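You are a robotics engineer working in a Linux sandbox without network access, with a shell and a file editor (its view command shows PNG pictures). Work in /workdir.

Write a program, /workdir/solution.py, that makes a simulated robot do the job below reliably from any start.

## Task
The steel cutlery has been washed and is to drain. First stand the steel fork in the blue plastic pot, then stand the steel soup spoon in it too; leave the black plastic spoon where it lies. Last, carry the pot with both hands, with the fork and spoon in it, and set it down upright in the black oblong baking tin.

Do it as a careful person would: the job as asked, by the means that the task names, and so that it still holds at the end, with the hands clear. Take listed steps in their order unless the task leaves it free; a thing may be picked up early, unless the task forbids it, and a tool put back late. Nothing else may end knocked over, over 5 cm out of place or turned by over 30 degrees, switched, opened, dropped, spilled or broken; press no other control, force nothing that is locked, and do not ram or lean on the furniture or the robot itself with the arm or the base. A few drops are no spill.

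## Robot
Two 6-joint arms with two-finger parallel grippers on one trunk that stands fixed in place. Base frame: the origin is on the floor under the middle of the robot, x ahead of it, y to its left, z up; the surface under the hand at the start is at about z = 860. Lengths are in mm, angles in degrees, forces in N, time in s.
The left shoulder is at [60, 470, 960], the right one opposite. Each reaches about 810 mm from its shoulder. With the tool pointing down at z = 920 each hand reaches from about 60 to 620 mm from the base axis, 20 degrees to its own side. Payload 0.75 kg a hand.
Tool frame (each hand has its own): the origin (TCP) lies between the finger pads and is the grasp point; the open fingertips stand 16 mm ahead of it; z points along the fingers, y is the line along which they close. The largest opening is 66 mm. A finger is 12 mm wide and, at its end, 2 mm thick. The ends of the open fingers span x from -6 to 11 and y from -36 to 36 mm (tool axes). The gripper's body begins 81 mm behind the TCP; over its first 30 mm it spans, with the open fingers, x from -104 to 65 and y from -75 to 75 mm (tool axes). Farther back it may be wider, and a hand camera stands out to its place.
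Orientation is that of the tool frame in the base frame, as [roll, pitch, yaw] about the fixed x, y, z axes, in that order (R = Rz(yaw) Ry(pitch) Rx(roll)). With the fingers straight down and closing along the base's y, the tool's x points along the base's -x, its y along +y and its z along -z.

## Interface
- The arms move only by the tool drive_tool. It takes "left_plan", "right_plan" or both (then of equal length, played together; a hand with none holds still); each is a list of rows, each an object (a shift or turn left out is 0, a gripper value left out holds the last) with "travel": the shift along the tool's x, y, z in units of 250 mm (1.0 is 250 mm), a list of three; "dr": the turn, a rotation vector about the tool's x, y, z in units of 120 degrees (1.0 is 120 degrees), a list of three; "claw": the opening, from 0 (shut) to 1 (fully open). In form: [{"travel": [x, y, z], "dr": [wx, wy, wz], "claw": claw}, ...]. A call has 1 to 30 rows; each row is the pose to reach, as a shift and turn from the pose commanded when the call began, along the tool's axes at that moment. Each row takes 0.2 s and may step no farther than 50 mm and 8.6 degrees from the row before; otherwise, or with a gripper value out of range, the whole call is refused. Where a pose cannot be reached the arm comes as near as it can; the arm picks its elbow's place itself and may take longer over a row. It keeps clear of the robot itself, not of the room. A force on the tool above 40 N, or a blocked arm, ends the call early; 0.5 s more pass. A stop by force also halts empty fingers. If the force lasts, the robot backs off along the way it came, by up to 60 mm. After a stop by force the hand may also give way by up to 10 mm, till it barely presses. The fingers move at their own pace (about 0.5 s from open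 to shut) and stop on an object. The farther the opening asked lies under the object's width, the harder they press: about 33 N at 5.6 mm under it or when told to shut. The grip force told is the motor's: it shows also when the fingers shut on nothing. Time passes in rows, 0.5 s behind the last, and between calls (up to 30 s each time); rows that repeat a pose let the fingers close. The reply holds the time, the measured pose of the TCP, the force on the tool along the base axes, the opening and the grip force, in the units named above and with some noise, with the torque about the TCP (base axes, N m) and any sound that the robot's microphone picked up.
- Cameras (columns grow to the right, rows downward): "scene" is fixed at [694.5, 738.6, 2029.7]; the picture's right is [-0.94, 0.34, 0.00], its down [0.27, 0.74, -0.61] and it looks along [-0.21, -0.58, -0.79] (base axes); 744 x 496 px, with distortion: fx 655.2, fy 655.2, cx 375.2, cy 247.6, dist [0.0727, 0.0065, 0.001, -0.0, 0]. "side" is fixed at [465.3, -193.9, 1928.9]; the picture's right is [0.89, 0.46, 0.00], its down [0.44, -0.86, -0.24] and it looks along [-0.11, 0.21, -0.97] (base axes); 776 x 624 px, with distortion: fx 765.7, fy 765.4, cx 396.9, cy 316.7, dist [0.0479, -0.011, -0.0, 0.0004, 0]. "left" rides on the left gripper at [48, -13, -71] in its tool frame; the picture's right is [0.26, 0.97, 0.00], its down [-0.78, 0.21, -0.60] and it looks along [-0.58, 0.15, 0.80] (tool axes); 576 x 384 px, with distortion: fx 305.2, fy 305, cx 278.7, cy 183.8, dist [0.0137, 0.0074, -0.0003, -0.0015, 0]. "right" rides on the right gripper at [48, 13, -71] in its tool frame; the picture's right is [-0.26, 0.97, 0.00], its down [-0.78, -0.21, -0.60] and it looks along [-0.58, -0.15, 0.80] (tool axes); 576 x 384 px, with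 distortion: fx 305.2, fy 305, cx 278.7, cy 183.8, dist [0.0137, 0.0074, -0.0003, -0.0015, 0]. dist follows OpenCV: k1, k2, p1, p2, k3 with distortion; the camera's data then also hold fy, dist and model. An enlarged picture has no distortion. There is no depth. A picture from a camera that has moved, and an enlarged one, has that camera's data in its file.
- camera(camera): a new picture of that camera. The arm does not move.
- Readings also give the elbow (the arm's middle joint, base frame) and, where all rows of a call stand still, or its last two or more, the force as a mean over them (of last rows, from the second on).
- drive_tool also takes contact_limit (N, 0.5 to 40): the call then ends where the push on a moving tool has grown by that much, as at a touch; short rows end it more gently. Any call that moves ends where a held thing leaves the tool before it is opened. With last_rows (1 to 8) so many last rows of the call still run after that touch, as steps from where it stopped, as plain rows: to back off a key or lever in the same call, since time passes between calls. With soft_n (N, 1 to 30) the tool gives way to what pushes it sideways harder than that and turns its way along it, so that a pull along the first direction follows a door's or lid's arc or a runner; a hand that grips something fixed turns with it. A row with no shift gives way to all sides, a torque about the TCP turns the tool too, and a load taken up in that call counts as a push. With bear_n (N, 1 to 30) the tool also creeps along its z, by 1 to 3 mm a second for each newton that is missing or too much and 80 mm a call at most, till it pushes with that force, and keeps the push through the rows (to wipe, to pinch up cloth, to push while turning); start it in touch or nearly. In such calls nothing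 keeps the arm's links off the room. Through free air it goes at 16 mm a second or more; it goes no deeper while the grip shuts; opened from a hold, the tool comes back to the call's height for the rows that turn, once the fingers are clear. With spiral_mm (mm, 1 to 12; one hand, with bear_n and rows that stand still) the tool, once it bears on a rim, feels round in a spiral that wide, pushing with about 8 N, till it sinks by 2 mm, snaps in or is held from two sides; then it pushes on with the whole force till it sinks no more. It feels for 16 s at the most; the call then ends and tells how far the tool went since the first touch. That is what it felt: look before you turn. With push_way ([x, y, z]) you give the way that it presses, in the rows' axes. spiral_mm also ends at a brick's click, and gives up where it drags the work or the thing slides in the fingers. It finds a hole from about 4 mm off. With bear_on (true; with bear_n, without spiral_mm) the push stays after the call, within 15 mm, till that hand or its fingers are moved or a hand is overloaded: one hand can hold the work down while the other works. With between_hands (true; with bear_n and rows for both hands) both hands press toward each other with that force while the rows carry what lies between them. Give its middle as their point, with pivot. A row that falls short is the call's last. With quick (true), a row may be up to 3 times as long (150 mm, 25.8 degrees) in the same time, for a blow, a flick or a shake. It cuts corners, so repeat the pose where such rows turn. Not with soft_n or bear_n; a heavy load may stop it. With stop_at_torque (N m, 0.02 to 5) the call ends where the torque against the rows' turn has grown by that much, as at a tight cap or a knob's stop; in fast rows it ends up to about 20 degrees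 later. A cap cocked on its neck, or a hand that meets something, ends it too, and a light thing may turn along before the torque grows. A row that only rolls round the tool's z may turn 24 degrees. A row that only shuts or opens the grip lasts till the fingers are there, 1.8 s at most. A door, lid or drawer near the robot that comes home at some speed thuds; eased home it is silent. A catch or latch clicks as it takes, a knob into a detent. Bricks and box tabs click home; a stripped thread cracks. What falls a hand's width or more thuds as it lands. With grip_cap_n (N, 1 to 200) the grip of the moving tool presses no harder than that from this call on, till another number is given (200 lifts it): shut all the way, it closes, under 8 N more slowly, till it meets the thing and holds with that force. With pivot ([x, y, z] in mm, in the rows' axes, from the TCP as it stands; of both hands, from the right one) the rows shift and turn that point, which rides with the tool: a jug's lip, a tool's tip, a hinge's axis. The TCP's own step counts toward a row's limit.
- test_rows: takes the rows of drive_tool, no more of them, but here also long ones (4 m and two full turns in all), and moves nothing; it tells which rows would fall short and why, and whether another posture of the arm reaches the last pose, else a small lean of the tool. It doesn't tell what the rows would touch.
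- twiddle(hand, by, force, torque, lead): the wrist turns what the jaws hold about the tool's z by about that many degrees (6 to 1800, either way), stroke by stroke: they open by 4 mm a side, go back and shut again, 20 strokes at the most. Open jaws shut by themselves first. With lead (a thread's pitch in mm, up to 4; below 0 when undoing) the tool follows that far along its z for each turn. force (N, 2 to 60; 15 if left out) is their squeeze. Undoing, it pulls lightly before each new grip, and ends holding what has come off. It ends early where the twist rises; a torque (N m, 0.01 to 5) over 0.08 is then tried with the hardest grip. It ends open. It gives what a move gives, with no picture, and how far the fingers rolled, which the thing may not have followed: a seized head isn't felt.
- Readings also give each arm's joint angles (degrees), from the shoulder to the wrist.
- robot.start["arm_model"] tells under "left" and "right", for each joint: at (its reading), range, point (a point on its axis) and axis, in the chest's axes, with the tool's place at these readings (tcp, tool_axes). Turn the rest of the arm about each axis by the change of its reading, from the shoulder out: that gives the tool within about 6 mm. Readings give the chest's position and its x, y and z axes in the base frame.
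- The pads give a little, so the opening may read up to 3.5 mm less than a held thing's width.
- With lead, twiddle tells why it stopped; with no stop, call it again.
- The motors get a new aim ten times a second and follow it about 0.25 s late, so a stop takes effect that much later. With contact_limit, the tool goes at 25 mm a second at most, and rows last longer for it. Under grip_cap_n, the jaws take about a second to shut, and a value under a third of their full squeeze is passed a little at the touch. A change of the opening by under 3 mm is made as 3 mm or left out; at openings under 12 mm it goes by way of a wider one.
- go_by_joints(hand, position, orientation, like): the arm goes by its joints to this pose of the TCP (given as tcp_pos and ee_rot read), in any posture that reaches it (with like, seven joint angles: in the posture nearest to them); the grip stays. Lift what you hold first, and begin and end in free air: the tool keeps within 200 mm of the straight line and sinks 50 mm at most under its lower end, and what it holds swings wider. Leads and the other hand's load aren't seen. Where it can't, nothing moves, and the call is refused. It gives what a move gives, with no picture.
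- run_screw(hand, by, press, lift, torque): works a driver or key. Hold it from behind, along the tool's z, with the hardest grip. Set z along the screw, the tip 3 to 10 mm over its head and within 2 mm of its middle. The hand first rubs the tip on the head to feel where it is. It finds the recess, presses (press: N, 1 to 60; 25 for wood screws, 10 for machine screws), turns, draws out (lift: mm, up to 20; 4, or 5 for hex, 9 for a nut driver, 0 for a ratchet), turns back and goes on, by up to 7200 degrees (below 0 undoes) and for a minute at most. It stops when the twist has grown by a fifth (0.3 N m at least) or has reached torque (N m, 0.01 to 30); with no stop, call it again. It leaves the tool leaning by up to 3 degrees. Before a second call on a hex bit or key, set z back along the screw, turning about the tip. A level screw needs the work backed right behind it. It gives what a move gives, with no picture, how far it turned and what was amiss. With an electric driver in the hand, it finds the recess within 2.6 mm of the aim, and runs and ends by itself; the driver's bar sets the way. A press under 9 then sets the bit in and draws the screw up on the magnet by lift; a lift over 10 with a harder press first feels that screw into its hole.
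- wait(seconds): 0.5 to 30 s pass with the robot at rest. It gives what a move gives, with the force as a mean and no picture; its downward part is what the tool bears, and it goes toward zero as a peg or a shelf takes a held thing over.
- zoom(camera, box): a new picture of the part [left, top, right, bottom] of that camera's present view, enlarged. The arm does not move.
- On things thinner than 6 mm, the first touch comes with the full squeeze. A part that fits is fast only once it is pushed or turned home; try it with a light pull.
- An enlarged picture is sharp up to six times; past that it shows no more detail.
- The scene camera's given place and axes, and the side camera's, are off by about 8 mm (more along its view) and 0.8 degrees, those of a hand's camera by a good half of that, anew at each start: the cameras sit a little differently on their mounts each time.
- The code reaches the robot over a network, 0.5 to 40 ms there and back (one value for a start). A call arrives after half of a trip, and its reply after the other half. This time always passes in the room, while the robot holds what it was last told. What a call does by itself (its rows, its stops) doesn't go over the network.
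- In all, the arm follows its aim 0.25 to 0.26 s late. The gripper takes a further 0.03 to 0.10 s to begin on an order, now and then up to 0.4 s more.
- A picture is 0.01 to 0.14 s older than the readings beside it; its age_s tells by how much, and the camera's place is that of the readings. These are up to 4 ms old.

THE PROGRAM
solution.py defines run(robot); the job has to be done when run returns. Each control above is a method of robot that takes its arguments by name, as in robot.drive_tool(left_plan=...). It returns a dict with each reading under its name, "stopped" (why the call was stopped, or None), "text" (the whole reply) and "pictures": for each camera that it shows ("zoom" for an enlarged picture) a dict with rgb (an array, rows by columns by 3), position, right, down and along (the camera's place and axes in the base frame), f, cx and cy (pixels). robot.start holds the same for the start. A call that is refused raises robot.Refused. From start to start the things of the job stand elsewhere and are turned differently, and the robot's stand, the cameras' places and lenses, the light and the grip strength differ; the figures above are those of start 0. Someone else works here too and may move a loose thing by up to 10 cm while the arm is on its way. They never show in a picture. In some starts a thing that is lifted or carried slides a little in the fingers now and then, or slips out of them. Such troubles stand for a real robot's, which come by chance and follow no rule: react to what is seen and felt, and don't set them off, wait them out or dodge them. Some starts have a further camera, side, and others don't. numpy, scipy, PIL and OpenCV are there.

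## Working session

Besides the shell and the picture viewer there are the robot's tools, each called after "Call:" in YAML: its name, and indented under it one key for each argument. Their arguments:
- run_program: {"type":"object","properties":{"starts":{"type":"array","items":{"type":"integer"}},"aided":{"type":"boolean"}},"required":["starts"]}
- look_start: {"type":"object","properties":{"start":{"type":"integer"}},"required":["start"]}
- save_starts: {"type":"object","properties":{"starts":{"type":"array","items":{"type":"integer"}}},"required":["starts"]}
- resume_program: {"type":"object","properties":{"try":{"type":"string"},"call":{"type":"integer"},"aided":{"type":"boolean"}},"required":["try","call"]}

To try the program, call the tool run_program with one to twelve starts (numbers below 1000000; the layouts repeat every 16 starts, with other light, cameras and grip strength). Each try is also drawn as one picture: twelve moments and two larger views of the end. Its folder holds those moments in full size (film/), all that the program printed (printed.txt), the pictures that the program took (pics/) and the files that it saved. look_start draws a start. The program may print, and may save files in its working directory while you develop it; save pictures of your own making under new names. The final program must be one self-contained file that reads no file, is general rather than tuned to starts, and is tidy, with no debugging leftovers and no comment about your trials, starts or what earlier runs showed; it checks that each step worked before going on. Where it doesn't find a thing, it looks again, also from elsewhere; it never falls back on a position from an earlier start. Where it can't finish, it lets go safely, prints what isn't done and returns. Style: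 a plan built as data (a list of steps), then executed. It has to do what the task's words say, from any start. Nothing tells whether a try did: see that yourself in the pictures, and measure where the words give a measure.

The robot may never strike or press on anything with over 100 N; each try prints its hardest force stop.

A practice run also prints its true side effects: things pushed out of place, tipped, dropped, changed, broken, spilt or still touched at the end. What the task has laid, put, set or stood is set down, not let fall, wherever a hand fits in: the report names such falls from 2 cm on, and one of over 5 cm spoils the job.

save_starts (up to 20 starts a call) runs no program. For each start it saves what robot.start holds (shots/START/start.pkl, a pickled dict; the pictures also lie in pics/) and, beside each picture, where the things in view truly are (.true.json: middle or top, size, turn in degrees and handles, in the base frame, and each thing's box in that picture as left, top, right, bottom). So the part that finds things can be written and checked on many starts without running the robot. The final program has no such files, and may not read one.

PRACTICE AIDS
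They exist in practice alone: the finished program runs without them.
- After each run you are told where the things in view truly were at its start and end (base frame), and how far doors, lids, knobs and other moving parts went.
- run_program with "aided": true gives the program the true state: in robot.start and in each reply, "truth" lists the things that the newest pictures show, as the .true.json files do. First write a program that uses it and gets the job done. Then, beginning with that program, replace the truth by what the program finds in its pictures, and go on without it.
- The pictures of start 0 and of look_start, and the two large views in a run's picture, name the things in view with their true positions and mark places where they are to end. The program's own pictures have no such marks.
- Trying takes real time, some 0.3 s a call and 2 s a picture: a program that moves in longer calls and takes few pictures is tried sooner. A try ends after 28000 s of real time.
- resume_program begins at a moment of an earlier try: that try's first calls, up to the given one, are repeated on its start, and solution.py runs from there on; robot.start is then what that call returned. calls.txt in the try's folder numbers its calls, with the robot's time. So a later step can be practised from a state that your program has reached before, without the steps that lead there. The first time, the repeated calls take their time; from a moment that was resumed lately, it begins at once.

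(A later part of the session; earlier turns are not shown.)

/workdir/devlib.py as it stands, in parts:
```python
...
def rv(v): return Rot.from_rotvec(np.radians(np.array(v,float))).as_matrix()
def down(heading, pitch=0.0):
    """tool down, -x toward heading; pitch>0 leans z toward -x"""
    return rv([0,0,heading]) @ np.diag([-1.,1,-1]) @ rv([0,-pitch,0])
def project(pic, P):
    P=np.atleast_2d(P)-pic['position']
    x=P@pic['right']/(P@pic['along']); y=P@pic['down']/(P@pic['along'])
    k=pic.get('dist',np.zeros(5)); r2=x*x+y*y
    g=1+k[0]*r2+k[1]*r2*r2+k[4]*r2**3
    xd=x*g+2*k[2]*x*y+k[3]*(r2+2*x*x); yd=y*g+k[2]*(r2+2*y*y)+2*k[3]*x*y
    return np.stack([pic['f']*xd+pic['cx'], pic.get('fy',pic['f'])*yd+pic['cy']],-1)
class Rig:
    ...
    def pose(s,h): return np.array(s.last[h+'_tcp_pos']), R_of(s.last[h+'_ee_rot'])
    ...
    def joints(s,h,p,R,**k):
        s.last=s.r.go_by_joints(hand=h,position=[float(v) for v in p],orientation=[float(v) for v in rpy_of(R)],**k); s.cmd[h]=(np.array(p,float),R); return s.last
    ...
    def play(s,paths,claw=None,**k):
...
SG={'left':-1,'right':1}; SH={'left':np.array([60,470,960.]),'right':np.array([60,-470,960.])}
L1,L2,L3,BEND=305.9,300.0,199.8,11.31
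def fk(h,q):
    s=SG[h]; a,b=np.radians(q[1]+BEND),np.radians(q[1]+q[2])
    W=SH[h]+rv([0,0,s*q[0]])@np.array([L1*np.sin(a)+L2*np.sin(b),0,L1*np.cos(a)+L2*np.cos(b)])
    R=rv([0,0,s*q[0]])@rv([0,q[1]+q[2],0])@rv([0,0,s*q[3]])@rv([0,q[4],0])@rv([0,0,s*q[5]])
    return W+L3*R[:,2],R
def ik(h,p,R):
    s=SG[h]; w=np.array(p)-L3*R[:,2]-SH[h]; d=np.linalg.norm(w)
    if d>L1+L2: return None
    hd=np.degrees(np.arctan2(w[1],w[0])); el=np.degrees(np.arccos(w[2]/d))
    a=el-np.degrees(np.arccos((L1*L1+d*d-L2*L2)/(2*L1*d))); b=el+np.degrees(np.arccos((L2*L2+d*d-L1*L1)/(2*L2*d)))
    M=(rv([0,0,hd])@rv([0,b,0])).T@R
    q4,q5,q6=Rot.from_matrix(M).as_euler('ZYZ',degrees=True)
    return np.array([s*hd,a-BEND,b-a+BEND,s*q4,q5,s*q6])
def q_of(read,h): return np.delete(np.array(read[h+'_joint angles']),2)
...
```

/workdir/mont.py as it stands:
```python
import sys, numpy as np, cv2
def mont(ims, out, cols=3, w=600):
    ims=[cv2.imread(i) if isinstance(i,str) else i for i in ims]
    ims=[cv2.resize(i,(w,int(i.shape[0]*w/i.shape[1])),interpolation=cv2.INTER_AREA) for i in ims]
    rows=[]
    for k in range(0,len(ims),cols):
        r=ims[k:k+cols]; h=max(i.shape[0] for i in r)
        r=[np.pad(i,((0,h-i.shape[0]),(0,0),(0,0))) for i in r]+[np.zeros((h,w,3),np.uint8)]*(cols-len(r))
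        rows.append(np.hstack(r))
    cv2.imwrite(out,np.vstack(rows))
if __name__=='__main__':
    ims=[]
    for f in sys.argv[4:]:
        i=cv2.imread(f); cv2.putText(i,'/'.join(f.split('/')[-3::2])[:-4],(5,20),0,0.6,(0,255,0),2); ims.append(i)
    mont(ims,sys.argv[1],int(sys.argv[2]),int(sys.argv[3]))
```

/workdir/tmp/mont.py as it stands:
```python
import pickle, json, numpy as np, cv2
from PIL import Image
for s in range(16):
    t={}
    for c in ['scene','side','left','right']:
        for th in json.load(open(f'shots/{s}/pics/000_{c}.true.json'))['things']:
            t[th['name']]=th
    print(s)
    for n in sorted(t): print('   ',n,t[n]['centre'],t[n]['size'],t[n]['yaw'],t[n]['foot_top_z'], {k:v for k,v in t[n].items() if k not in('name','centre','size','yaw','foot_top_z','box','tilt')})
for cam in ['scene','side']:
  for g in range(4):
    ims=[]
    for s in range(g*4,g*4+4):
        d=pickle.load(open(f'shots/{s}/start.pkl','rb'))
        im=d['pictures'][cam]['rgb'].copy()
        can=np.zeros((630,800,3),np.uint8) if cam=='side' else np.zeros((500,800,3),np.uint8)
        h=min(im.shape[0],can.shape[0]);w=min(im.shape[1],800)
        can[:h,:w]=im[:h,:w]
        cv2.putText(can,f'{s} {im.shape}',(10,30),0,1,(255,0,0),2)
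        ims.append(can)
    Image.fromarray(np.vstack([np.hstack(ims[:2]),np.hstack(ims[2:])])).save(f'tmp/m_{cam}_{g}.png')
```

```bash
cd /workdir; grep -E "^(high|low|settle|in|sq|up|stopped in|\{)" runs/005_start0/printed.txt | sed -e "s/'name': 'cutlery pot', //; s/'size'.*91.0, 115.0\], //; s/gap=66.0 g=... //" | head -62| cut -c1-170; P=runs/005_start0/pics; ls $P | grep png | tr '\n' ' '
```

```text
high l p=[ 344.8  163.4 1067.1] dp=[  1.8  -1.8 -12.9] F=[12.2, -6.7, 0.0] dq=[ 0.1  1.8 -0.1 -0.5  0.2  0.3] tau=[-1.6  1.5 -2.7  0.6 -1.7 -0.1]
high r p=[ 344.4  -46.9 1061.3] dp=[  1.4   4.3 -18.7] F=[11.7, 13.1, 0.7] dq=[ 0.2  2.3 -0.1 -0.1  0.1  0. ] tau=[-0.9  1.5 -3.7  0.5 -1.5 -0.1]
low l p=[343.8 164.2 970.6] dp=[ 0.8 -1.   0.6] F=[0.7, -0.3, 6.9] dq=[ 0.3 -0.  -0.4 -0.6 -0.8  0.8] tau=[-0.4 -2.6 -2.5  0.6  0.2 -0. ]
low r p=[341.3 -51.4 970.3] dp=[-1.7 -0.2  0.3] F=[-0.3, 2.8, 6.3] dq=[ 0.3 -0.2  0.2  0.3 -0.5 -0.3] tau=[ 0.7 -3.  -2.8  0.3  0.6 -0.1]
settle l p=[341.1 164.3 949.2] dp=[-1.1 -1.9 -0.2] F=[-0.1, -2.4, 7.0] dq=[ 0.6 -0.1 -0.1  0.2 -0.7 -0. ] tau=[ 0.5 -2.6 -2.4  0.5  0.8 -0. ]
settle r p=[344.6 -50.4 949.4] dp=[-0.1  0.6 -0.3] F=[0.6, 2.5, 6.2] dq=[ 0.3 -0.  -0.2  0.2 -0.7 -0.2] tau=[ 0.3 -2.9 -2.8  0.4  0.6 -0. ]
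settle l p=[342.9 167.5 948.6] dp=[-1.2  0.4 -1.6] F=[-5.3, 0.2, 4.8] dq=[ 0.2  0.   0.2  0.2 -0.3 -0.6] tau=[ 1.2 -1.7  0.  -0.1  0.8  0. ]
settle r p=[343.1 -51.5 948.9] dp=[-0.   0.3 -1.4] F=[0.9, 4.3, 5.5] dq=[ 0.   0.2 -0.1 -0.1  0.1 -0.2] tau=[ 0.6 -2.6 -2.9  0.5  0.6  0.1]
settle l p=[341.3 165.7 948. ] dp=[-2.9  1.  -3.6] F=[-3.2, 3.0, 4.1] dq=[ 0.   0.3  0.6  0.2  0.3 -0.9] tau=[ 0.3 -1.6 -0.1 -0.1  0.8 -0.1]
settle r p=[343.4 -51.8 947.7] dp=[ 0.4 -0.4 -3.7] F=[2.6, 0.7, 3.7] dq=[-0.2  0.6 -0.2 -0.4  0.2  0.1] tau=[-0.6 -2.  -2.2  0.3  0.5 -0.1]
in l p=[346.2 148.3 947.6] dp=[-3.2  2.9 -4. ] F=[-8.9, 7.1, 2.2] dq=[-0.3  0.1  0.7 -0.2  0.5 -0.6] tau=[ 1.2 -0.9  2.6 -1.   1.1 -0.2]
in r p=[345.6 -36.8 943.9] dp=[-2.6 -4.7 -7.5] F=[-7.2, -11.9, 2.4] dq=[-0.3  0.3  0.9 -0.2  0.4 -0.4] tau=[-0.  -1.1  2.9 -0.6  0.3 -0.1]
in l p=[351.3 130.2 946.8] dp=[-3.3  4.1 -4.8] F=[-8.5, 8.6, 2.3] dq=[-0.4  0.1  0.8 -0.1  0.6 -0.8] tau=[ 0.7 -1.   2.7 -0.9  0.9 -0.1]
in r p=[353.3 -17.3 943.8] dp=[-0.1 -4.5 -7.6] F=[-9.2, -11.8, 1.4] dq=[-0.4  0.5  0.6 -0.5  0.4  0. ] tau=[ 0.9 -0.7  3.5 -0.6  0.6  0.1]
in l p=[356.1 110.5 946. ] dp=[-3.7  3.7 -5.6] F=[-8.8, 9.5, 2.9] dq=[-0.3  0.1  1.   0.   0.6 -0.7] tau=[ 0.7 -1.3  2.7 -0.9  1.  -0.1]
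in r p=[356.9   1.9 943.8] dp=[-1.7 -4.6 -7.6] F=[-9.2, -13.2, 0.6] dq=[-0.3  0.2  0.9 -0.2  0.4 -0.1] tau=[ 0.6 -0.3  4.  -0.6  0.4  0. ]
settle l p=[359.8 105.3 950. ] dp=[-2.9  3.7 -5.6] F=[-8.8, 9.8, 2.3] dq=[-0.2  0.1  0.8 -0.3  0.2 -0.3] tau=[ 0.5 -1.1  2.9 -0.8  0.8 -0. ]
settle r p=[359.7   7.6 949.5] dp=[-1.  -5.7 -8.1] F=[-8.0, -13.1, 3.4] dq=[-0.3  0.1  1.1  0.1  0.1 -0.3] tau=[ 0.1 -1.8  2.7 -0.5  0.5 -0. ]
settle l p=[360.1 104.9 949.6] dp=[-1.9  3.3 -6. ] F=[-5.5, 6.8, 1.3] dq=[-0.1  0.1  0.6 -0.7 -0.5  0.2] tau=[ 0.3 -0.6  2.  -0.5  0.6 -0. ]
settle r p=[359.9   8.3 948.8] dp=[-0.2 -6.1 -9.3] F=[-8.4, -15.1, 1.9] dq=[-0.2  0.1  1.2  0.8 -0.2 -0.9] tau=[-0.4 -1.   3.7 -0.5  0.2  0.1]
{'centre': [371.0, 60.0, 918.0], 'yaw': -91.0, 'tilt': 0, 'foot_top_z': [860.0, 975.0]}
sq0 l p=[360.6 103.6 946.6] dp=[-1.4  7.  -9. ] F=[-10.9, 12.8, 3.6] dq=[-0.5  0.1  1.1 -0.7 -0.4  0.2] tau=[-0.1 -1.3  3.8 -0.9  0.1 -0.1]
sq0 r p=[364.9  10.  947. ] dp=[  4.8  -9.4 -11.1] F=[-8.2, -20.4, 3.8] dq=[-0.8  0.3  1.2  0.8 -0.5 -0.7] tau=[-2.2 -2.   4.  -0.5 -0.2 -0. ]
sq1 l p=[365.  102.1 946.1] dp=[ 3.  10.5 -9.5] F=[-12.5, 22.4, 3.8] dq=[-1.2  0.3  1.  -0.6 -0.3  0.3] tau=[-2.  -1.6  5.6 -1.1  0.1 -0. ]
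sq1 r p=[371.7  10.9 945.8] dp=[ 11.6 -13.5 -12.3] F=[-9.5, -26.9, 2.3] dq=[-1.5  0.4  1.1  0.2 -0.8 -0.1] tau=[-3.9 -1.   6.2 -0.5 -1.   0.1]
sq2 l p=[369.3 102.  944.7] dp=[  7.3  15.4 -10.9] F=[-13.9, 31.0, 3.5] dq=[-1.9  0.1  1.1 -0.9 -0.6  0.2] tau=[-4.1 -1.3  7.6 -1.4 -0.6 -0. ]
sq2 r p=[375.9  11.2 944.9] dp=[ 15.8 -18.2 -13.2] F=[-10.0, -33.6, 4.8] dq=[-2.1  0.2  1.5  0.3 -1.1 -0.5] tau=[-5.7 -2.4  6.7 -0.7 -1.3 -0.1]
stopped in row 3 (right hand): the force on the tool passed its limit at 40 N (the readings are from after the stop); the commanded pose is now the measured one
sq3 l p=[374.2 102.8 943.6] dp=[0. 0. 0.] F=[0.5, -0.1, 0.3] dq=[ 0.1  0.1 -0.1  0.1 -0.  -0.1] tau=[-0.4 -0.1 -0.2  0.2 -0.2  0.1]
sq3 r p=[381.6  11.6 945.1] dp=[0. 0. 0.] F=[4.6, 5.8, 0.8] dq=[ 0.   0.1 -0.1  0.  -0.   0. ] tau=[-0.6 -0.4 -2.2  0.3 -0.3 -0. ]
sq4 l p=[374.8 102.3 944. ] dp=[0.6 4.5 0.4] F=[-8.7, 11.4, -1.0] dq=[-0.6 -0.4  0.4 -0.5  0.2  0.2] tau=[-0.3  0.6  4.4 -0.8  0.1  0.1]
sq4 r p=[382.4  11.1 944.7] dp=[ 0.8 -5.5 -0.4] F=[-7.3, -14.9, 2.2] dq=[-0.4 -0.5  0.8  0.3  0.2 -0.3] tau=[-1.2 -1.1  3.3 -0.3 -0.   0.1]
sq5 l p=[377.7 101.9 943.8] dp=[3.5 9.1 0.2] F=[-9.4, 21.2, 2.6] dq=[-1.1 -0.7  0.8 -0.1 -0.2 -0.1] tau=[-3.  -1.   5.  -0.9 -0.4 -0.1]
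sq5 r p=[385.5  11.7 945.3] dp=[ 3.9 -9.9  0.2] F=[-10.7, -23.5, 2.1] dq=[-0.9 -0.8  1.2  0.1 -0.1 -0.2] tau=[-2.4 -0.9  5.7 -0.5 -0.5  0.1]
{'centre': [391.0, 59.0, 918.0], 'yaw': -90.0, 'tilt': 1, 'foot_top_z': [860.0, 977.0]}
up0 l p=[379.  101.8 943. ] dp=[  4.8   9.  -15.6] F=[0.0, 10.7, -9.8] dq=[-1.1  1.3  0.7  0.5 -0.1 -0.5] tau=[-3.4  4.6  5.3 -0.7 -2.   0.1]
up0 r p=[386.2  12.2 945.3] dp=[  4.6  -9.4 -14.8] F=[-1.4, -13.2, -5.0] dq=[-1.   0.8  1.   0.  -0.1 -0.1] tau=[-3.6  3.   4.9 -0.4 -1.4  0.1]
{'centre': [392.0, 59.0, 919.0], 'yaw': -90.0, 'tilt': 1, 'foot_top_z': [860.0, 977.0]}
up1 l p=[377.8  99.7 961.4] dp=[  3.6   6.9 -12.2] F=[1.9, 8.4, -8.6] dq=[-0.9  1.1  0.6  0.2 -0.  -0.3] tau=[-3.2  4.   4.1 -0.6 -1.7  0.1]
up1 r p=[385.6  12.9 945.6] dp=[  4.   -8.7 -29.5] F=[1.6, -6.6, -11.4] dq=[-1.   2.2  1.  -0.1  0.1  0.1] tau=[-2.8  6.7  5.8 -0.5 -1.4  0.2]
{'centre': [393.0, 63.0, 927.0], 'yaw': -90.0, 'tilt': 15, 'foot_top_z': [856.0, 998.0]}
up2 l p=[377.6  98.9 976.4] dp=[  3.4   6.1 -12.2] F=[1.5, 9.0, -8.3] dq=[-0.8  1.1  0.7  0.8 -0.1 -0.9] tau=[-3.3  3.8  4.2 -0.6 -1.5  0.1]
up2 r p=[385.   12.9 957.9] dp=[  3.4  -8.7 -32.2] F=[0.8, -6.5, -12.5] dq=[-0.9  2.3  1.3  0.6  0.3 -0.7] tau=[-2.4  7.3  6.4 -0.6 -1.1  0.2]
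{'centre': [393.0, 63.0, 941.0], 'yaw': -89.0, 'tilt': 19, 'foot_top_z': [868.0, 1014.0]}
up3 l p=[377.3  99.  993.8] dp=[ 3.1  6.2 -9.8] F=[0.9, 7.2, -6.2] dq=[-0.8  0.6  0.8  0.5  0.  -0.7] tau=[-2.6  2.8  3.3 -0.5 -1.1  0.1]
up3 r p=[384.6  14.4 971.7] dp=[  3.   -7.2 -33.4] F=[1.9, -5.5, -12.1] dq=[-0.8  2.4  1.3  0.8  0.1 -0.8] tau=[-2.6  7.1  6.  -0.6 -0.8  0.2]
{'centre': [393.0, 65.0, 957.0], 'yaw': -89.0, 'tilt': 22, 'foot_top_z': [882.0, 1032.0]}
up4 l p=[ 378.    99.5 1009.5] dp=[ 3.8  6.7 -9.1] F=[0.4, 8.2, -6.3] dq=[-0.9  0.6  0.8  0.4 -0.  -0.7] tau=[-2.8  2.7  3.6 -0.7 -1.1  0.1]
up4 r p=[385.3  15.2 986.7] dp=[  3.7  -6.4 -33.4] F=[-0.8, -6.8, -13.2] dq=[-0.8  2.4  1.1 -0.6  0.2  0.6] tau=[-2.2  7.6  7.1 -0.8 -0.6  0.2]
{'centre': [394.0, 66.0, 973.0], 'yaw': -89.0, 'tilt': 23, 'foot_top_z': [897.0, 1049.0]}
{'centre': [436.0, 57.0, 997.0], 'yaw': -90.0, 'tilt': 4, 'foot_top_z': [936.0, 1058.0]}
{'centre': [478.0, 52.0, 996.0], 'yaw': -90.0, 'tilt': 4, 'foot_top_z': [935.0, 1057.0]}
{'centre': [520.0, 48.0, 997.0], 'yaw': -90.0, 'tilt': 6, 'foot_top_z': [934.0, 1060.0]}
{'centre': [563.0, 44.0, 996.0], 'yaw': -90.0, 'tilt': 11, 'foot_top_z': [929.0, 1063.0]}
{'centre': [607.0, 39.0, 995.0], 'yaw': -91.0, 'tilt': 6, 'foot_top_z': [932.0, 1059.0]}
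000_left.png 000_right.png 000_scene.png 000_side.png 008_left.png 009_right.png 016_left.png 017_right.png 018_side.png 027_side.png 028_left.png 029_right.png 030_zoom.png 032_side.png 034_side.png 036_side.png 039_side.png 041_side.png 043_side.png 046_side.png 048_side.png 050_side.png 053_side.png 
```

```bash
cd /workdir; P=runs/005_start0/pics; python3 mont.py tmp/a.png 3 520 $P/008_left.png $P/009_right.png $P/030_zoom.png $P/028_left.png $P/029_right.png $P/053_side.png
```

```text
(no output)
```

View /workdir/tmp/a.png

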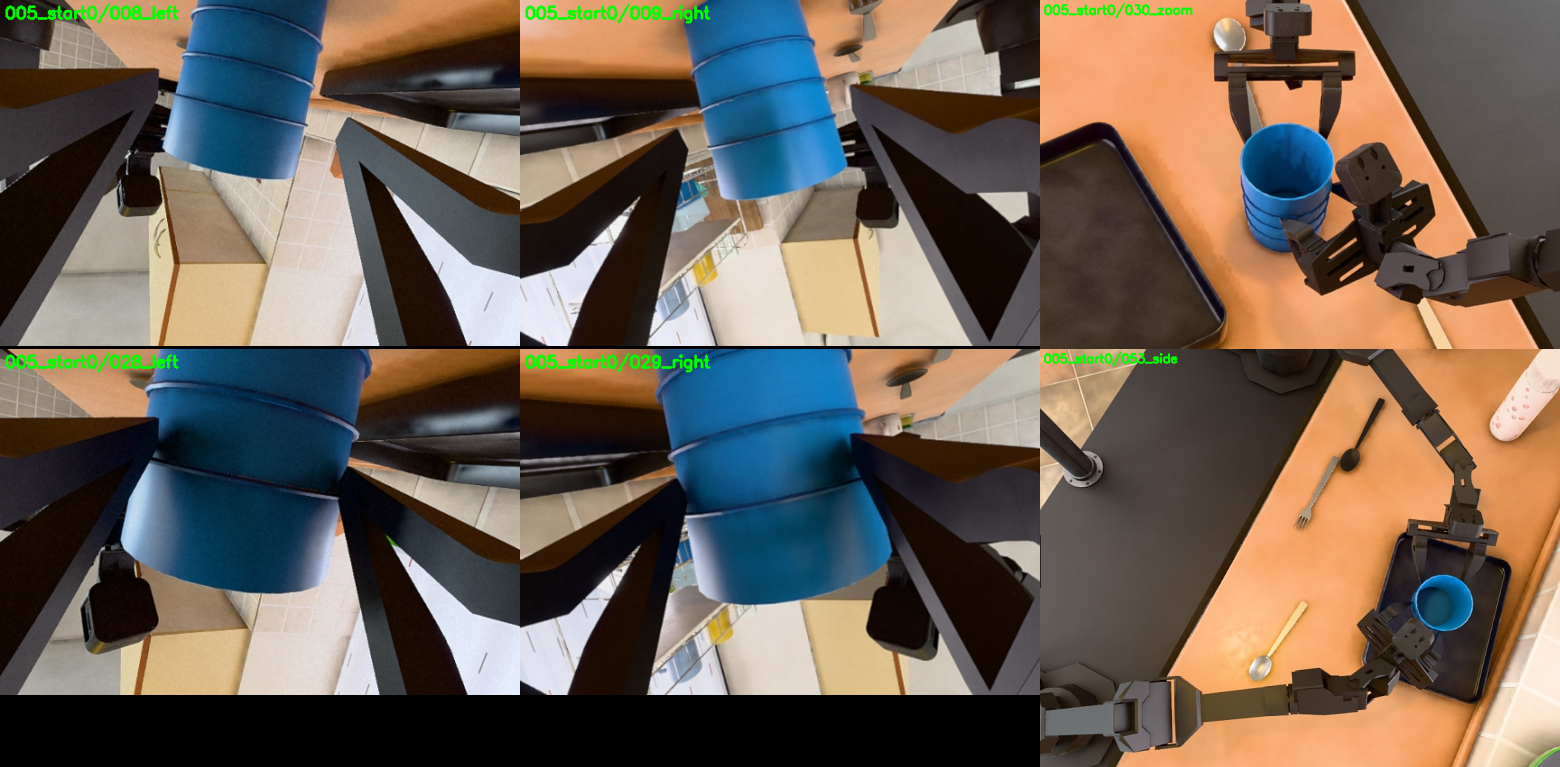

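```bash
cd /workdir; cat > tmp/potfit.py <<'E'
import sys; sys.path.insert(0,'.')
from devlib import *
import cv2
from scipy.optimize import least_squares
from scipy.spatial import ConvexHull
def blue(rgb):
    f=cv2.GaussianBlur(rgb.astype(np.float32),(0,0),0.7); r,g,b=f[...,0],f[...,1],f[...,2]
    return ((b-r>0.18*(b+r)+8)&(b>g*0.95)).astype(np.uint8)
def outline(pic,seed):
    m=blue(pic['rgb']); m=cv2.morphologyEx(m,cv2.MORPH_CLOSE,np.ones((5,5)))
    cs,_=cv2.findContours(m,cv2.RETR_EXTERNAL,cv2.CHAIN_APPROX_NONE)
    c=max(cs,key=lambda c:cv2.pointPolygonTest(c,tuple(map(float,seed)),True))[:,0].astype(float)
    H,W=m.shape; c=c[(c[:,0]>1)&(c[:,1]>1)&(c[:,0]<W-2)&(c[:,1]<H-2)]
    return c[::max(1,len(c)//200)]
A=np.linspace(0,2*np.pi,48,endpoint=False); CIRC=np.stack([np.cos(A),np.sin(A),0*A],1)
def sd(uv,pts):
    e=ConvexHull(uv).equations; return (pts@e[:,:2].T+e[:,2]).max(1)+0.5
def model(c,rt,rb,tilt=(0,0)):
    return np.vstack([CIRC*rt+[0,0,115],CIRC*rb])@rv([*tilt,0]).T+c
if __name__=='__main__':
  L=pickle.load(open('runs/002_start0/log.pkl','rb'))
  c=np.array([372,57,860.])
  for i in (1,2,3,7):
    pic=L[i]['pic']; pts=outline(pic,project(pic,c+[0,0,90])[0])
    r=least_squares(lambda x:sd(project(pic,model(c+x[:3],x[3],x[4])),pts).tolist()+[x[2]*0.3],[0,0,0,45,38],loss='soft_l1')
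    print(L[i]['cam'],np.round(r.x,1),np.std(r.fun))
  L=pickle.load(open('runs/002_start0/log.pkl','rb'))+pickle.load(open('runs/005_start0/log.pkl','rb'))[:2]
  for l in L:
    if l['cam'] not in('left','right'): continue
    pic=l['pic']; pts=outline(pic,project(pic,c+[0,0,30])[0])
    r=least_squares(lambda x:sd(project(pic,model(c+x[:3],46,38.5,x[3:])),pts).tolist()+list(x[3:]*0.3),[0,0,0,0,0],loss='cauchy')
    print(l['tag'],l['cam'],np.round(r.x,1),np.median(np.abs(r.fun)))
E
python3 tmp/potfit.py
```

```text
scene [ -5.6 -10.6  -0.6  47.2  40.5] 2.902012084456999
scene [ -6.  -11.2  -4.6  47.3  40.3] 2.1150262216761595
scene [-15.7 -31.5 -36.3  49.1  41.9] 3.58538375495814
side [ -24.6   92.4 -315.7   64.1   58.8] 6.656343586112908
h200 left [-0.8 14.  -0.9 10.5  0.6] 0.7676309864652069
h120 left [  1.8   7.2 -20.7  23.7   4.2] 0.484984163310628
h60 left [  7.  -11.9 -32.4  22.2   3.9] 0.3904085612292647
down left [  6.6 -16.  -16.9   4.8   4.7] 0.33782994664369426
shut left [ 13.  -50.1 -32.6   4.8   7.5] 0.5269863704025397
lift left [ 22.7 -78.5 -80.3  30.4   8.9] 0.3885204636678168
lift2 left [-1.2  6.5 -2.5  0.1  0.5] 0.7631425361492461
stand left [-2.9  3.6 -5.4  0.3  1.1] 0.6220016528814938
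stand right [16.1  0.7  7.6  3.2 -2.8] 0.6441568514250093
```

```bash
cd /workdir; cat > tmp/p2.py <<'E'
import sys; sys.path.insert(0,'.'); sys.path.insert(0,'tmp')
from potfit import *
from mont import mont
L=pickle.load(open('runs/002_start0/log.pkl','rb')); L2=pickle.load(open('runs/005_start0/log.pkl','rb'))
o=[]
for l in (L[3],L[7],L[8],L2[1]):
    im=l['pic']['rgb'].copy(); m=blue(im); im[m>0]=im[m>0]//2+np.array([0,120,0],np.uint8)
    for p in project(l['pic'],model(np.array([372,57,860.]),46,38.5)): cv2.circle(im,tuple(p.astype(int)),1,(255,0,0),-1)
    o.append(im[...,::-1])
mont(o,'tmp/a.png',2,600)
E
python3 tmp/p2.py
```

```text
(no output)
```

View /workdir/tmp/a.png

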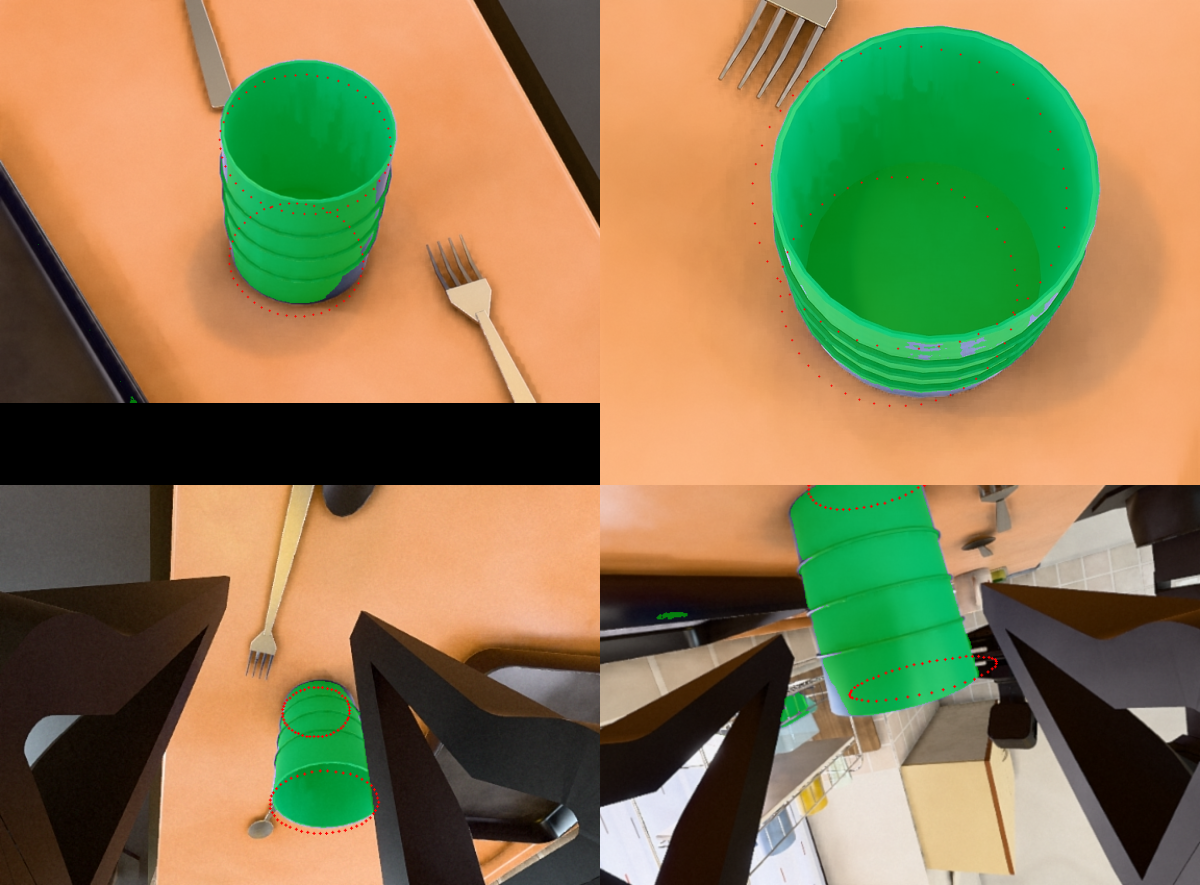

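```bash
cd /workdir; cat > exp4.py <<'E'
def run(robot):
    g=Rig(robot); rng=np.random.default_rng(1); D=[]
    for h in SG: print(h, fk(h,q_of(g.last,h))[0]-g.pose(h)[0])
    def rec(tag):
        for h in SG: D.append(dict(h=h,tag=tag,qc=ik(h,*g.cmd[h]),q=q_of(g.last,h),pose=g.pose(h),cmd=g.cmd[h],F=g.last[h+'_contact_force'],T=g.last[h+'_wrist_torque']))
    for x,y,z,hd in ((280,130,1100,70),(400,130,1100,60),(520,130,1100,70),(620,130,1100,60),(350,260,1100,None),(450,200,1080,None)):
        for h in SG:
            R=down(SG[h]*hd,62) if hd else down(0,0)
            g.joints(h,[x,-SG[h]*y,z],R)
        rec('joints')
        for k in range(14):
            paths={}
            for h in SG:
                q=ik(h,*g.cmd[h])
                if k==0: q0={**(q0 if h=='right' else {}),h:q}
                q1=q0[h]+rng.choice([-1,1],6)*rng.uniform(1.5,3.5,6)*[1,1,1.3,1.5,1.5,1.5]
                n=(3,8)[k%2]
                paths[h]=[fk(h,q+(q1-q)*t) for t in np.arange(1,n+1)/n]
                paths[h]=paths[h] if k%4<2 else paths[h]+[paths[h][-1]]*2
            try: g.play(paths)
            except robot.Refused as e: continue
            rec(k)
    pickle.dump(D,open('fric.pkl','wb'))
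E
cat devlib.py exp4.py > solution.py
```

```text
(no output)
```

Call:
run_program:
  starts: [0,1,2]

```text
start 0: the program ran to its end; ended at 172 s after 96 calls; force stops 0; side effects: cutlery pot was dragged, not carried; picture: runs/006_start0/film.png
truly, at the start (base frame, mm): fork middle [294.0, 180.0, 863.0], turned -90.0 degrees; cutlery pot middle [372.0, 57.0, 918.0], turned -92.0 degrees; soup spoon middle [368.0, -143.0, 863.0], turned -97.0 degrees; pie tin middle [631.0, 47.0, 877.0], turned 99.0 degrees; salad spoon middle [324.0, 350.0, 863.0], turned -90.0 degrees
truly, at the end (base frame, mm): fork middle [294.0, 180.0, 863.0], turned -90.0 degrees; cutlery pot middle [427.0, 90.0, 918.0], turned -90.0 degrees; soup spoon middle [368.0, -143.0, 863.0], turned -97.0 degrees; pie tin middle [631.0, 47.0, 877.0], turned 99.0 degrees; salad spoon middle [324.0, 350.0, 863.0], turned -90.0 degrees; drinking bottle cap middle [600.0, 510.0, 1077.0], turned -90.0 degrees; drinking bottle middle [600.0, 510.0, 977.0], turned -90.0 degrees
truly, parts that move: cutlery drawer slides from 0 (shut) to 351 (open) mm: 0 at the start, 0 to 0 on the way, 0 at the end
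left [-0.1 -0.2 -0.5]
right [-0.   0.8 -0.5]

start 1: the program ran to its end; ended at 172 s after 96 calls; force stops 0; side effects: none; picture: runs/006_start1/film.png
truly, at the start (base frame, mm): fork middle [273.0, 229.0, 863.0], turned 102.0 degrees; cutlery pot middle [374.0, 100.0, 918.0], turned -90.0 degrees; soup spoon middle [275.0, -124.0, 863.0], turned -107.0 degrees; pie tin middle [620.0, 81.0, 877.0], turned 101.0 degrees; salad spoon middle [344.0, 400.0, 863.0], turned -90.0 degrees
truly, at the end (base frame, mm): fork middle [273.0, 229.0, 863.0], turned 102.0 degrees; cutlery pot middle [374.0, 100.0, 918.0], turned -90.0 degrees; soup spoon middle [275.0, -124.0, 863.0], turned -107.0 degrees; pie tin middle [620.0, 81.0, 877.0], turned 101.0 degrees; salad spoon middle [344.0, 400.0, 863.0], turned -90.0 degrees; drinking bottle cap middle [600.0, 560.0, 1077.0], turned -90.0 degrees; drinking bottle middle [600.0, 560.0, 977.0], turned -90.0 degrees
left [ 0.1 -0.5 -0.4]
right [ 0.5 -0.3  0. ]

start 2: the program ran to its end; ended at 171 s after 96 calls; force stops 0; side effects: none; picture: runs/006_start2/film.png
truly, at the start (base frame, mm): fork middle [279.0, 187.0, 863.0], turned -89.0 degrees; cutlery pot middle [376.0, 50.0, 918.0], turned -90.0 degrees; soup spoon middle [276.0, -53.0, 862.0], turned 15.0 degrees; pie tin middle [610.0, 13.0, 877.0], turned 0.0 degrees; salad spoon middle [346.0, 350.0, 863.0], turned -90.0 degrees
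truly, at the end (base frame, mm): fork middle [279.0, 187.0, 863.0], turned -89.0 degrees; cutlery pot middle [376.0, 50.0, 918.0], turned -90.0 degrees; soup spoon middle [276.0, -53.0, 862.0], turned 15.0 degrees; pie tin middle [610.0, 13.0, 877.0], turned 0.0 degrees; salad spoon middle [346.0, 350.0, 863.0], turned -90.0 degrees; drinking bottle cap middle [600.0, 510.0, 1077.0], turned -90.0 degrees; drinking bottle middle [600.0, 510.0, 977.0], turned -90.0 degrees
truly, parts that move: cutlery drawer slides from 0 (shut) to 351 (open) mm: 0 at the start, 0 to 0 on the way, 0 at the end
left [ 0.2 -0.3 -0.2]
right [ 0.4 -0.1  0.2]
```

```bash
cd /workdir; ls runs/006_start0/film | tr '\n' ' '; python3 - <<'E'
import cv2,glob
from mont import mont
im=cv2.imread('runs/006_start0/film.png')[:600]
cv2.imwrite('tmp/a.png',im)
E
cat > tmp/fr.py <<'E'
import sys; sys.path.insert(0,'.')
from devlib import *
np.set_printoptions(precision=2)
def feats(q):
    a,b=np.radians(q[1]+BEND),np.radians(q[1]+q[2]); R=fk('right',[0,*q[1:]])[1]
    return np.sin(a),np.sin(b),R[0,2],R
for s in (0,1,2):
    D=pickle.load(open(f'runs/006_start{s}/fric.pkl','rb'))
    for h in SG:
        d=[x for x in D if x['h']==h]
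        rows=[]
        for p,x in zip(d,d[1:]):
            if x['tag']=='joints' or x['qc'] is None: continue
            qm=ik(h,*x['pose']); qp=ik(h,*p['pose'])
            rows.append((qm-x['qc'],qm-qp,feats(qm),qm))
        print(s,h)
        for j in range(6):
            o=''
            for sg in (1,-1):
                sel=[r for r in rows if r[1][j]*sg>0.5]
                y=np.array([r[0][j] for r in sel])
                if j in(1,2):
                    X=np.array([[1,r[2][0],r[2][1],r[2][2]] for r in sel])
                    X=np.c_[X[:,0],X[:,1:]@([1,0.6,0.1] if j==1 else [0,1,0.17])]
                    c=np.linalg.lstsq(X,y,rcond=None)[0]; o+=f' dir{sg:+d} {c} sd {np.std(y-X@c):.2f} (raw {y.mean():.2f} {y.std():.2f})'
                else: o+=f' dir{sg:+d} {y.mean():.2f} sd {y.std():.2f}'
            print('  ',j,o)
E
python3 tmp/fr.py
```

```text
00_0s.png 01_13s.png 02_33s.png 03_48s.png 04_61s.png 05_74s.png 06_91s.png 07_104s.png 08_119s.png 09_133s.png 10_158s.png 11_172s.png 0 left
   0  dir+1 -0.11 sd 0.16 dir-1 0.12 sd 0.13
   1  dir+1 [-0.45  0.57] sd 0.23 (raw 0.12 0.29) dir-1 [0.81 1.47] sd 0.15 (raw 2.24 0.47)
   2  dir+1 [-0.32  0.35] sd 0.31 (raw 0.05 0.31) dir-1 [0.25 0.51] sd 0.43 (raw 0.79 0.43)
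   3  dir+1 -0.32 sd 0.36 dir-1 0.03 sd 0.44
   4  dir+1 -0.15 sd 0.26 dir-1 0.26 sd 0.24
   5  dir+1 -0.07 sd 0.44 dir-1 0.01 sd 0.38
0 right
   0  dir+1 -0.09 sd 0.13 dir-1 0.12 sd 0.17
   1  dir+1 [-0.32  0.45] sd 0.21 (raw 0.09 0.25) dir-1 [0.91 1.44] sd 0.20 (raw 2.24 0.49)
   2  dir+1 [ 0.24 -0.21] sd 0.34 (raw 0.02 0.34) dir-1 [-0.35  1.03] sd 0.39 (raw 0.74 0.39)
   3  dir+1 -0.28 sd 0.25 dir-1 -0.11 sd 0.41
   4  dir+1 -0.16 sd 0.27 dir-1 0.30 sd 0.27
   5  dir+1 -0.10 sd 0.35 dir-1 0.16 sd 0.45
1 left
   0  dir+1 -0.15 sd 0.09 dir-1 0.12 sd 0.09
   1  dir+1 [-0.32  0.5 ] sd 0.13 (raw 0.19 0.20) dir-1 [0.67 1.59] sd 0.10 (raw 2.19 0.50)
   2  dir+1 [ 0.67 -0.6 ] sd 0.24 (raw 0.04 0.24) dir-1 [-0.85  1.47] sd 0.20 (raw 0.71 0.22)
   3  dir+1 -0.23 sd 0.34 dir-1 -0.01 sd 0.26
   4  dir+1 -0.13 sd 0.23 dir-1 0.28 sd 0.21
   5  dir+1 -0.14 sd 0.27 dir-1 0.12 sd 0.28
1 right
   0  dir+1 -0.11 sd 0.13 dir-1 0.13 sd 0.10
   1  dir+1 [-0.38  0.59] sd 0.09 (raw 0.17 0.19) dir-1 [0.63 1.59] sd 0.10 (raw 2.08 0.51)
   2  dir+1 [-0.42  0.35] sd 0.20 (raw -0.05 0.20) dir-1 [-0.6   1.33] sd 0.18 (raw 0.81 0.20)
   3  dir+1 -0.41 sd 0.29 dir-1 -0.02 sd 0.32
   4  dir+1 -0.19 sd 0.22 dir-1 0.37 sd 0.24
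   5  dir+1 -0.06 sd 0.28 dir-1 0.16 sd 0.31
2 left
   0  dir+1 -0.15 sd 0.17 dir-1 0.18 sd 0.10
   1  dir+1 [-0.4   0.52] sd 0.17 (raw 0.12 0.23) dir-1 [0.48 1.73] sd 0.13 (raw 2.19 0.53)
   2  dir+1 [ 0.91 -0.91] sd 0.24 (raw -0.05 0.25) dir-1 [-1.04  1.73] sd 0.23 (raw 0.81 0.25)
   3  dir+1 -0.42 sd 0.34 dir-1 0.04 sd 0.40
   4  dir+1 -0.18 sd 0.22 dir-1 0.24 sd 0.20
   5  dir+1 -0.03 sd 0.40 dir-1 0.13 sd 0.43
2 right
   0  dir+1 -0.17 sd 0.09 dir-1 0.21 sd 0.13
   1  dir+1 [-0.19  0.31] sd 0.19 (raw 0.10 0.21) dir-1 [0.68 1.5 ] sd 0.13 (raw 2.06 0.48)
   2  dir+1 [ 0.09 -0.07] sd 0.28 (raw 0.02 0.28) dir-1 [ 0.79 -0.01] sd 0.38 (raw 0.78 0.38)
   3  dir+1 -0.29 sd 0.29 dir-1 -0.04 sd 0.32
   4  dir+1 -0.17 sd 0.25 dir-1 0.28 sd 0.27
   5  dir+1 -0.04 sd 0.34 dir-1 0.10 sd 0.32
```

View /workdir/tmp/a.png

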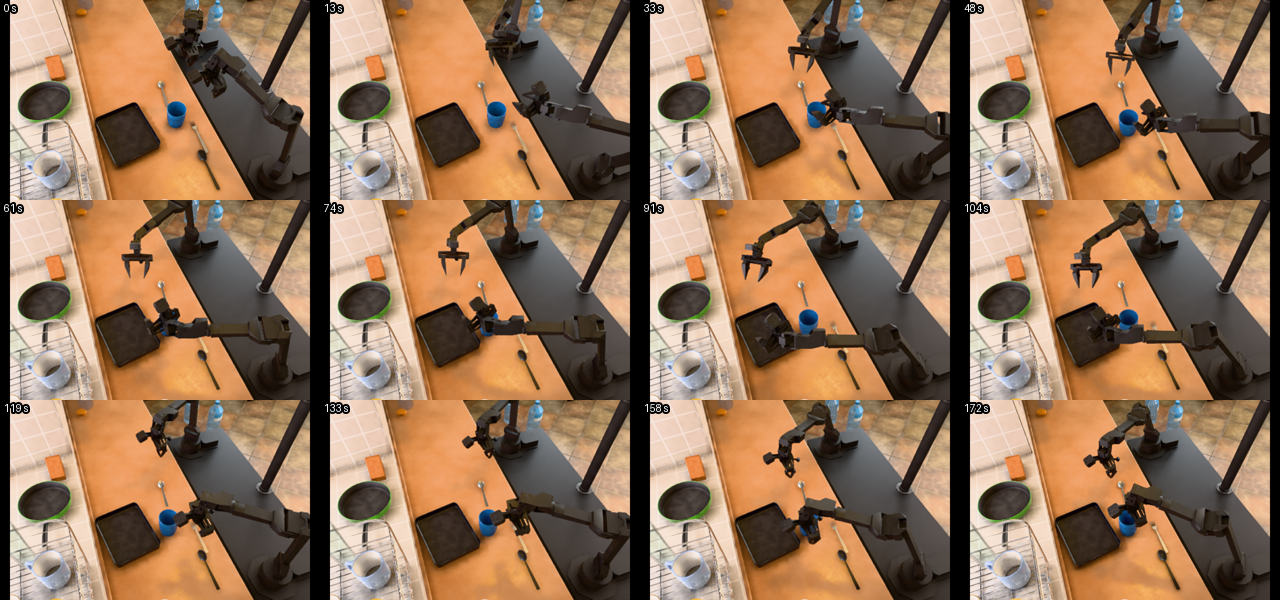

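```bash
cd /workdir; cat > tmp/gr.py <<'E'
import sys; sys.path.insert(0,'.')
from devlib import *
import cv2, json
def truths(s):
    t={}
    for c in ['scene','side','left','right']:
        for th in json.load(open(f'shots/{s}/pics/000_{c}.true.json'))['things']: t[th['name']]=th
    return t
def rect(pic,c,yaw,z,W,H,s):
    u=np.array([np.cos(np.radians(yaw)),np.sin(np.radians(yaw)),0]); v=np.array([-u[1],u[0],0])
    X,Y=np.meshgrid((np.arange(int(W*s))-W*s/2)/s,-(np.arange(int(H*s))-H*s/2)/s)
    P=np.array([c[0],c[1],z])+X[...,None]*u+Y[...,None]*v
    uv=project(pic,P.reshape(-1,3)).reshape(*X.shape,2).astype(np.float32)
    return cv2.remap(pic['rgb'],uv[...,0],uv[...,1],cv2.INTER_LINEAR)
if __name__=='__main__':
  rows=[]
  for s in range(16):
    d=pickle.load(open(f'shots/{s}/start.pkl','rb')); t=truths(s); r=[]
    for cam in ('scene','side'):
        for n in ('fork','soup spoon'):
            im=rect(d['pictures'][cam],t[n]['centre'],t[n]['yaw'],864,270,100,0.8)
            f=im.astype(np.float32)+8; g=np.log(f[...,1]/f[...,0])
            g8=np.clip(g*255+220,0,255).astype(np.uint8); bg=cv2.medianBlur(g8,51)
            e=np.clip((g8.astype(float)-bg)*4+60,0,255).astype(np.uint8)
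            r+= [im,np.dstack([e]*3)]
    rows.append(np.hstack(r))
  cv2.imwrite('tmp/a.png',np.vstack(rows)[...,::-1])
E
python3 tmp/gr.py
```

```text
(no output)
```

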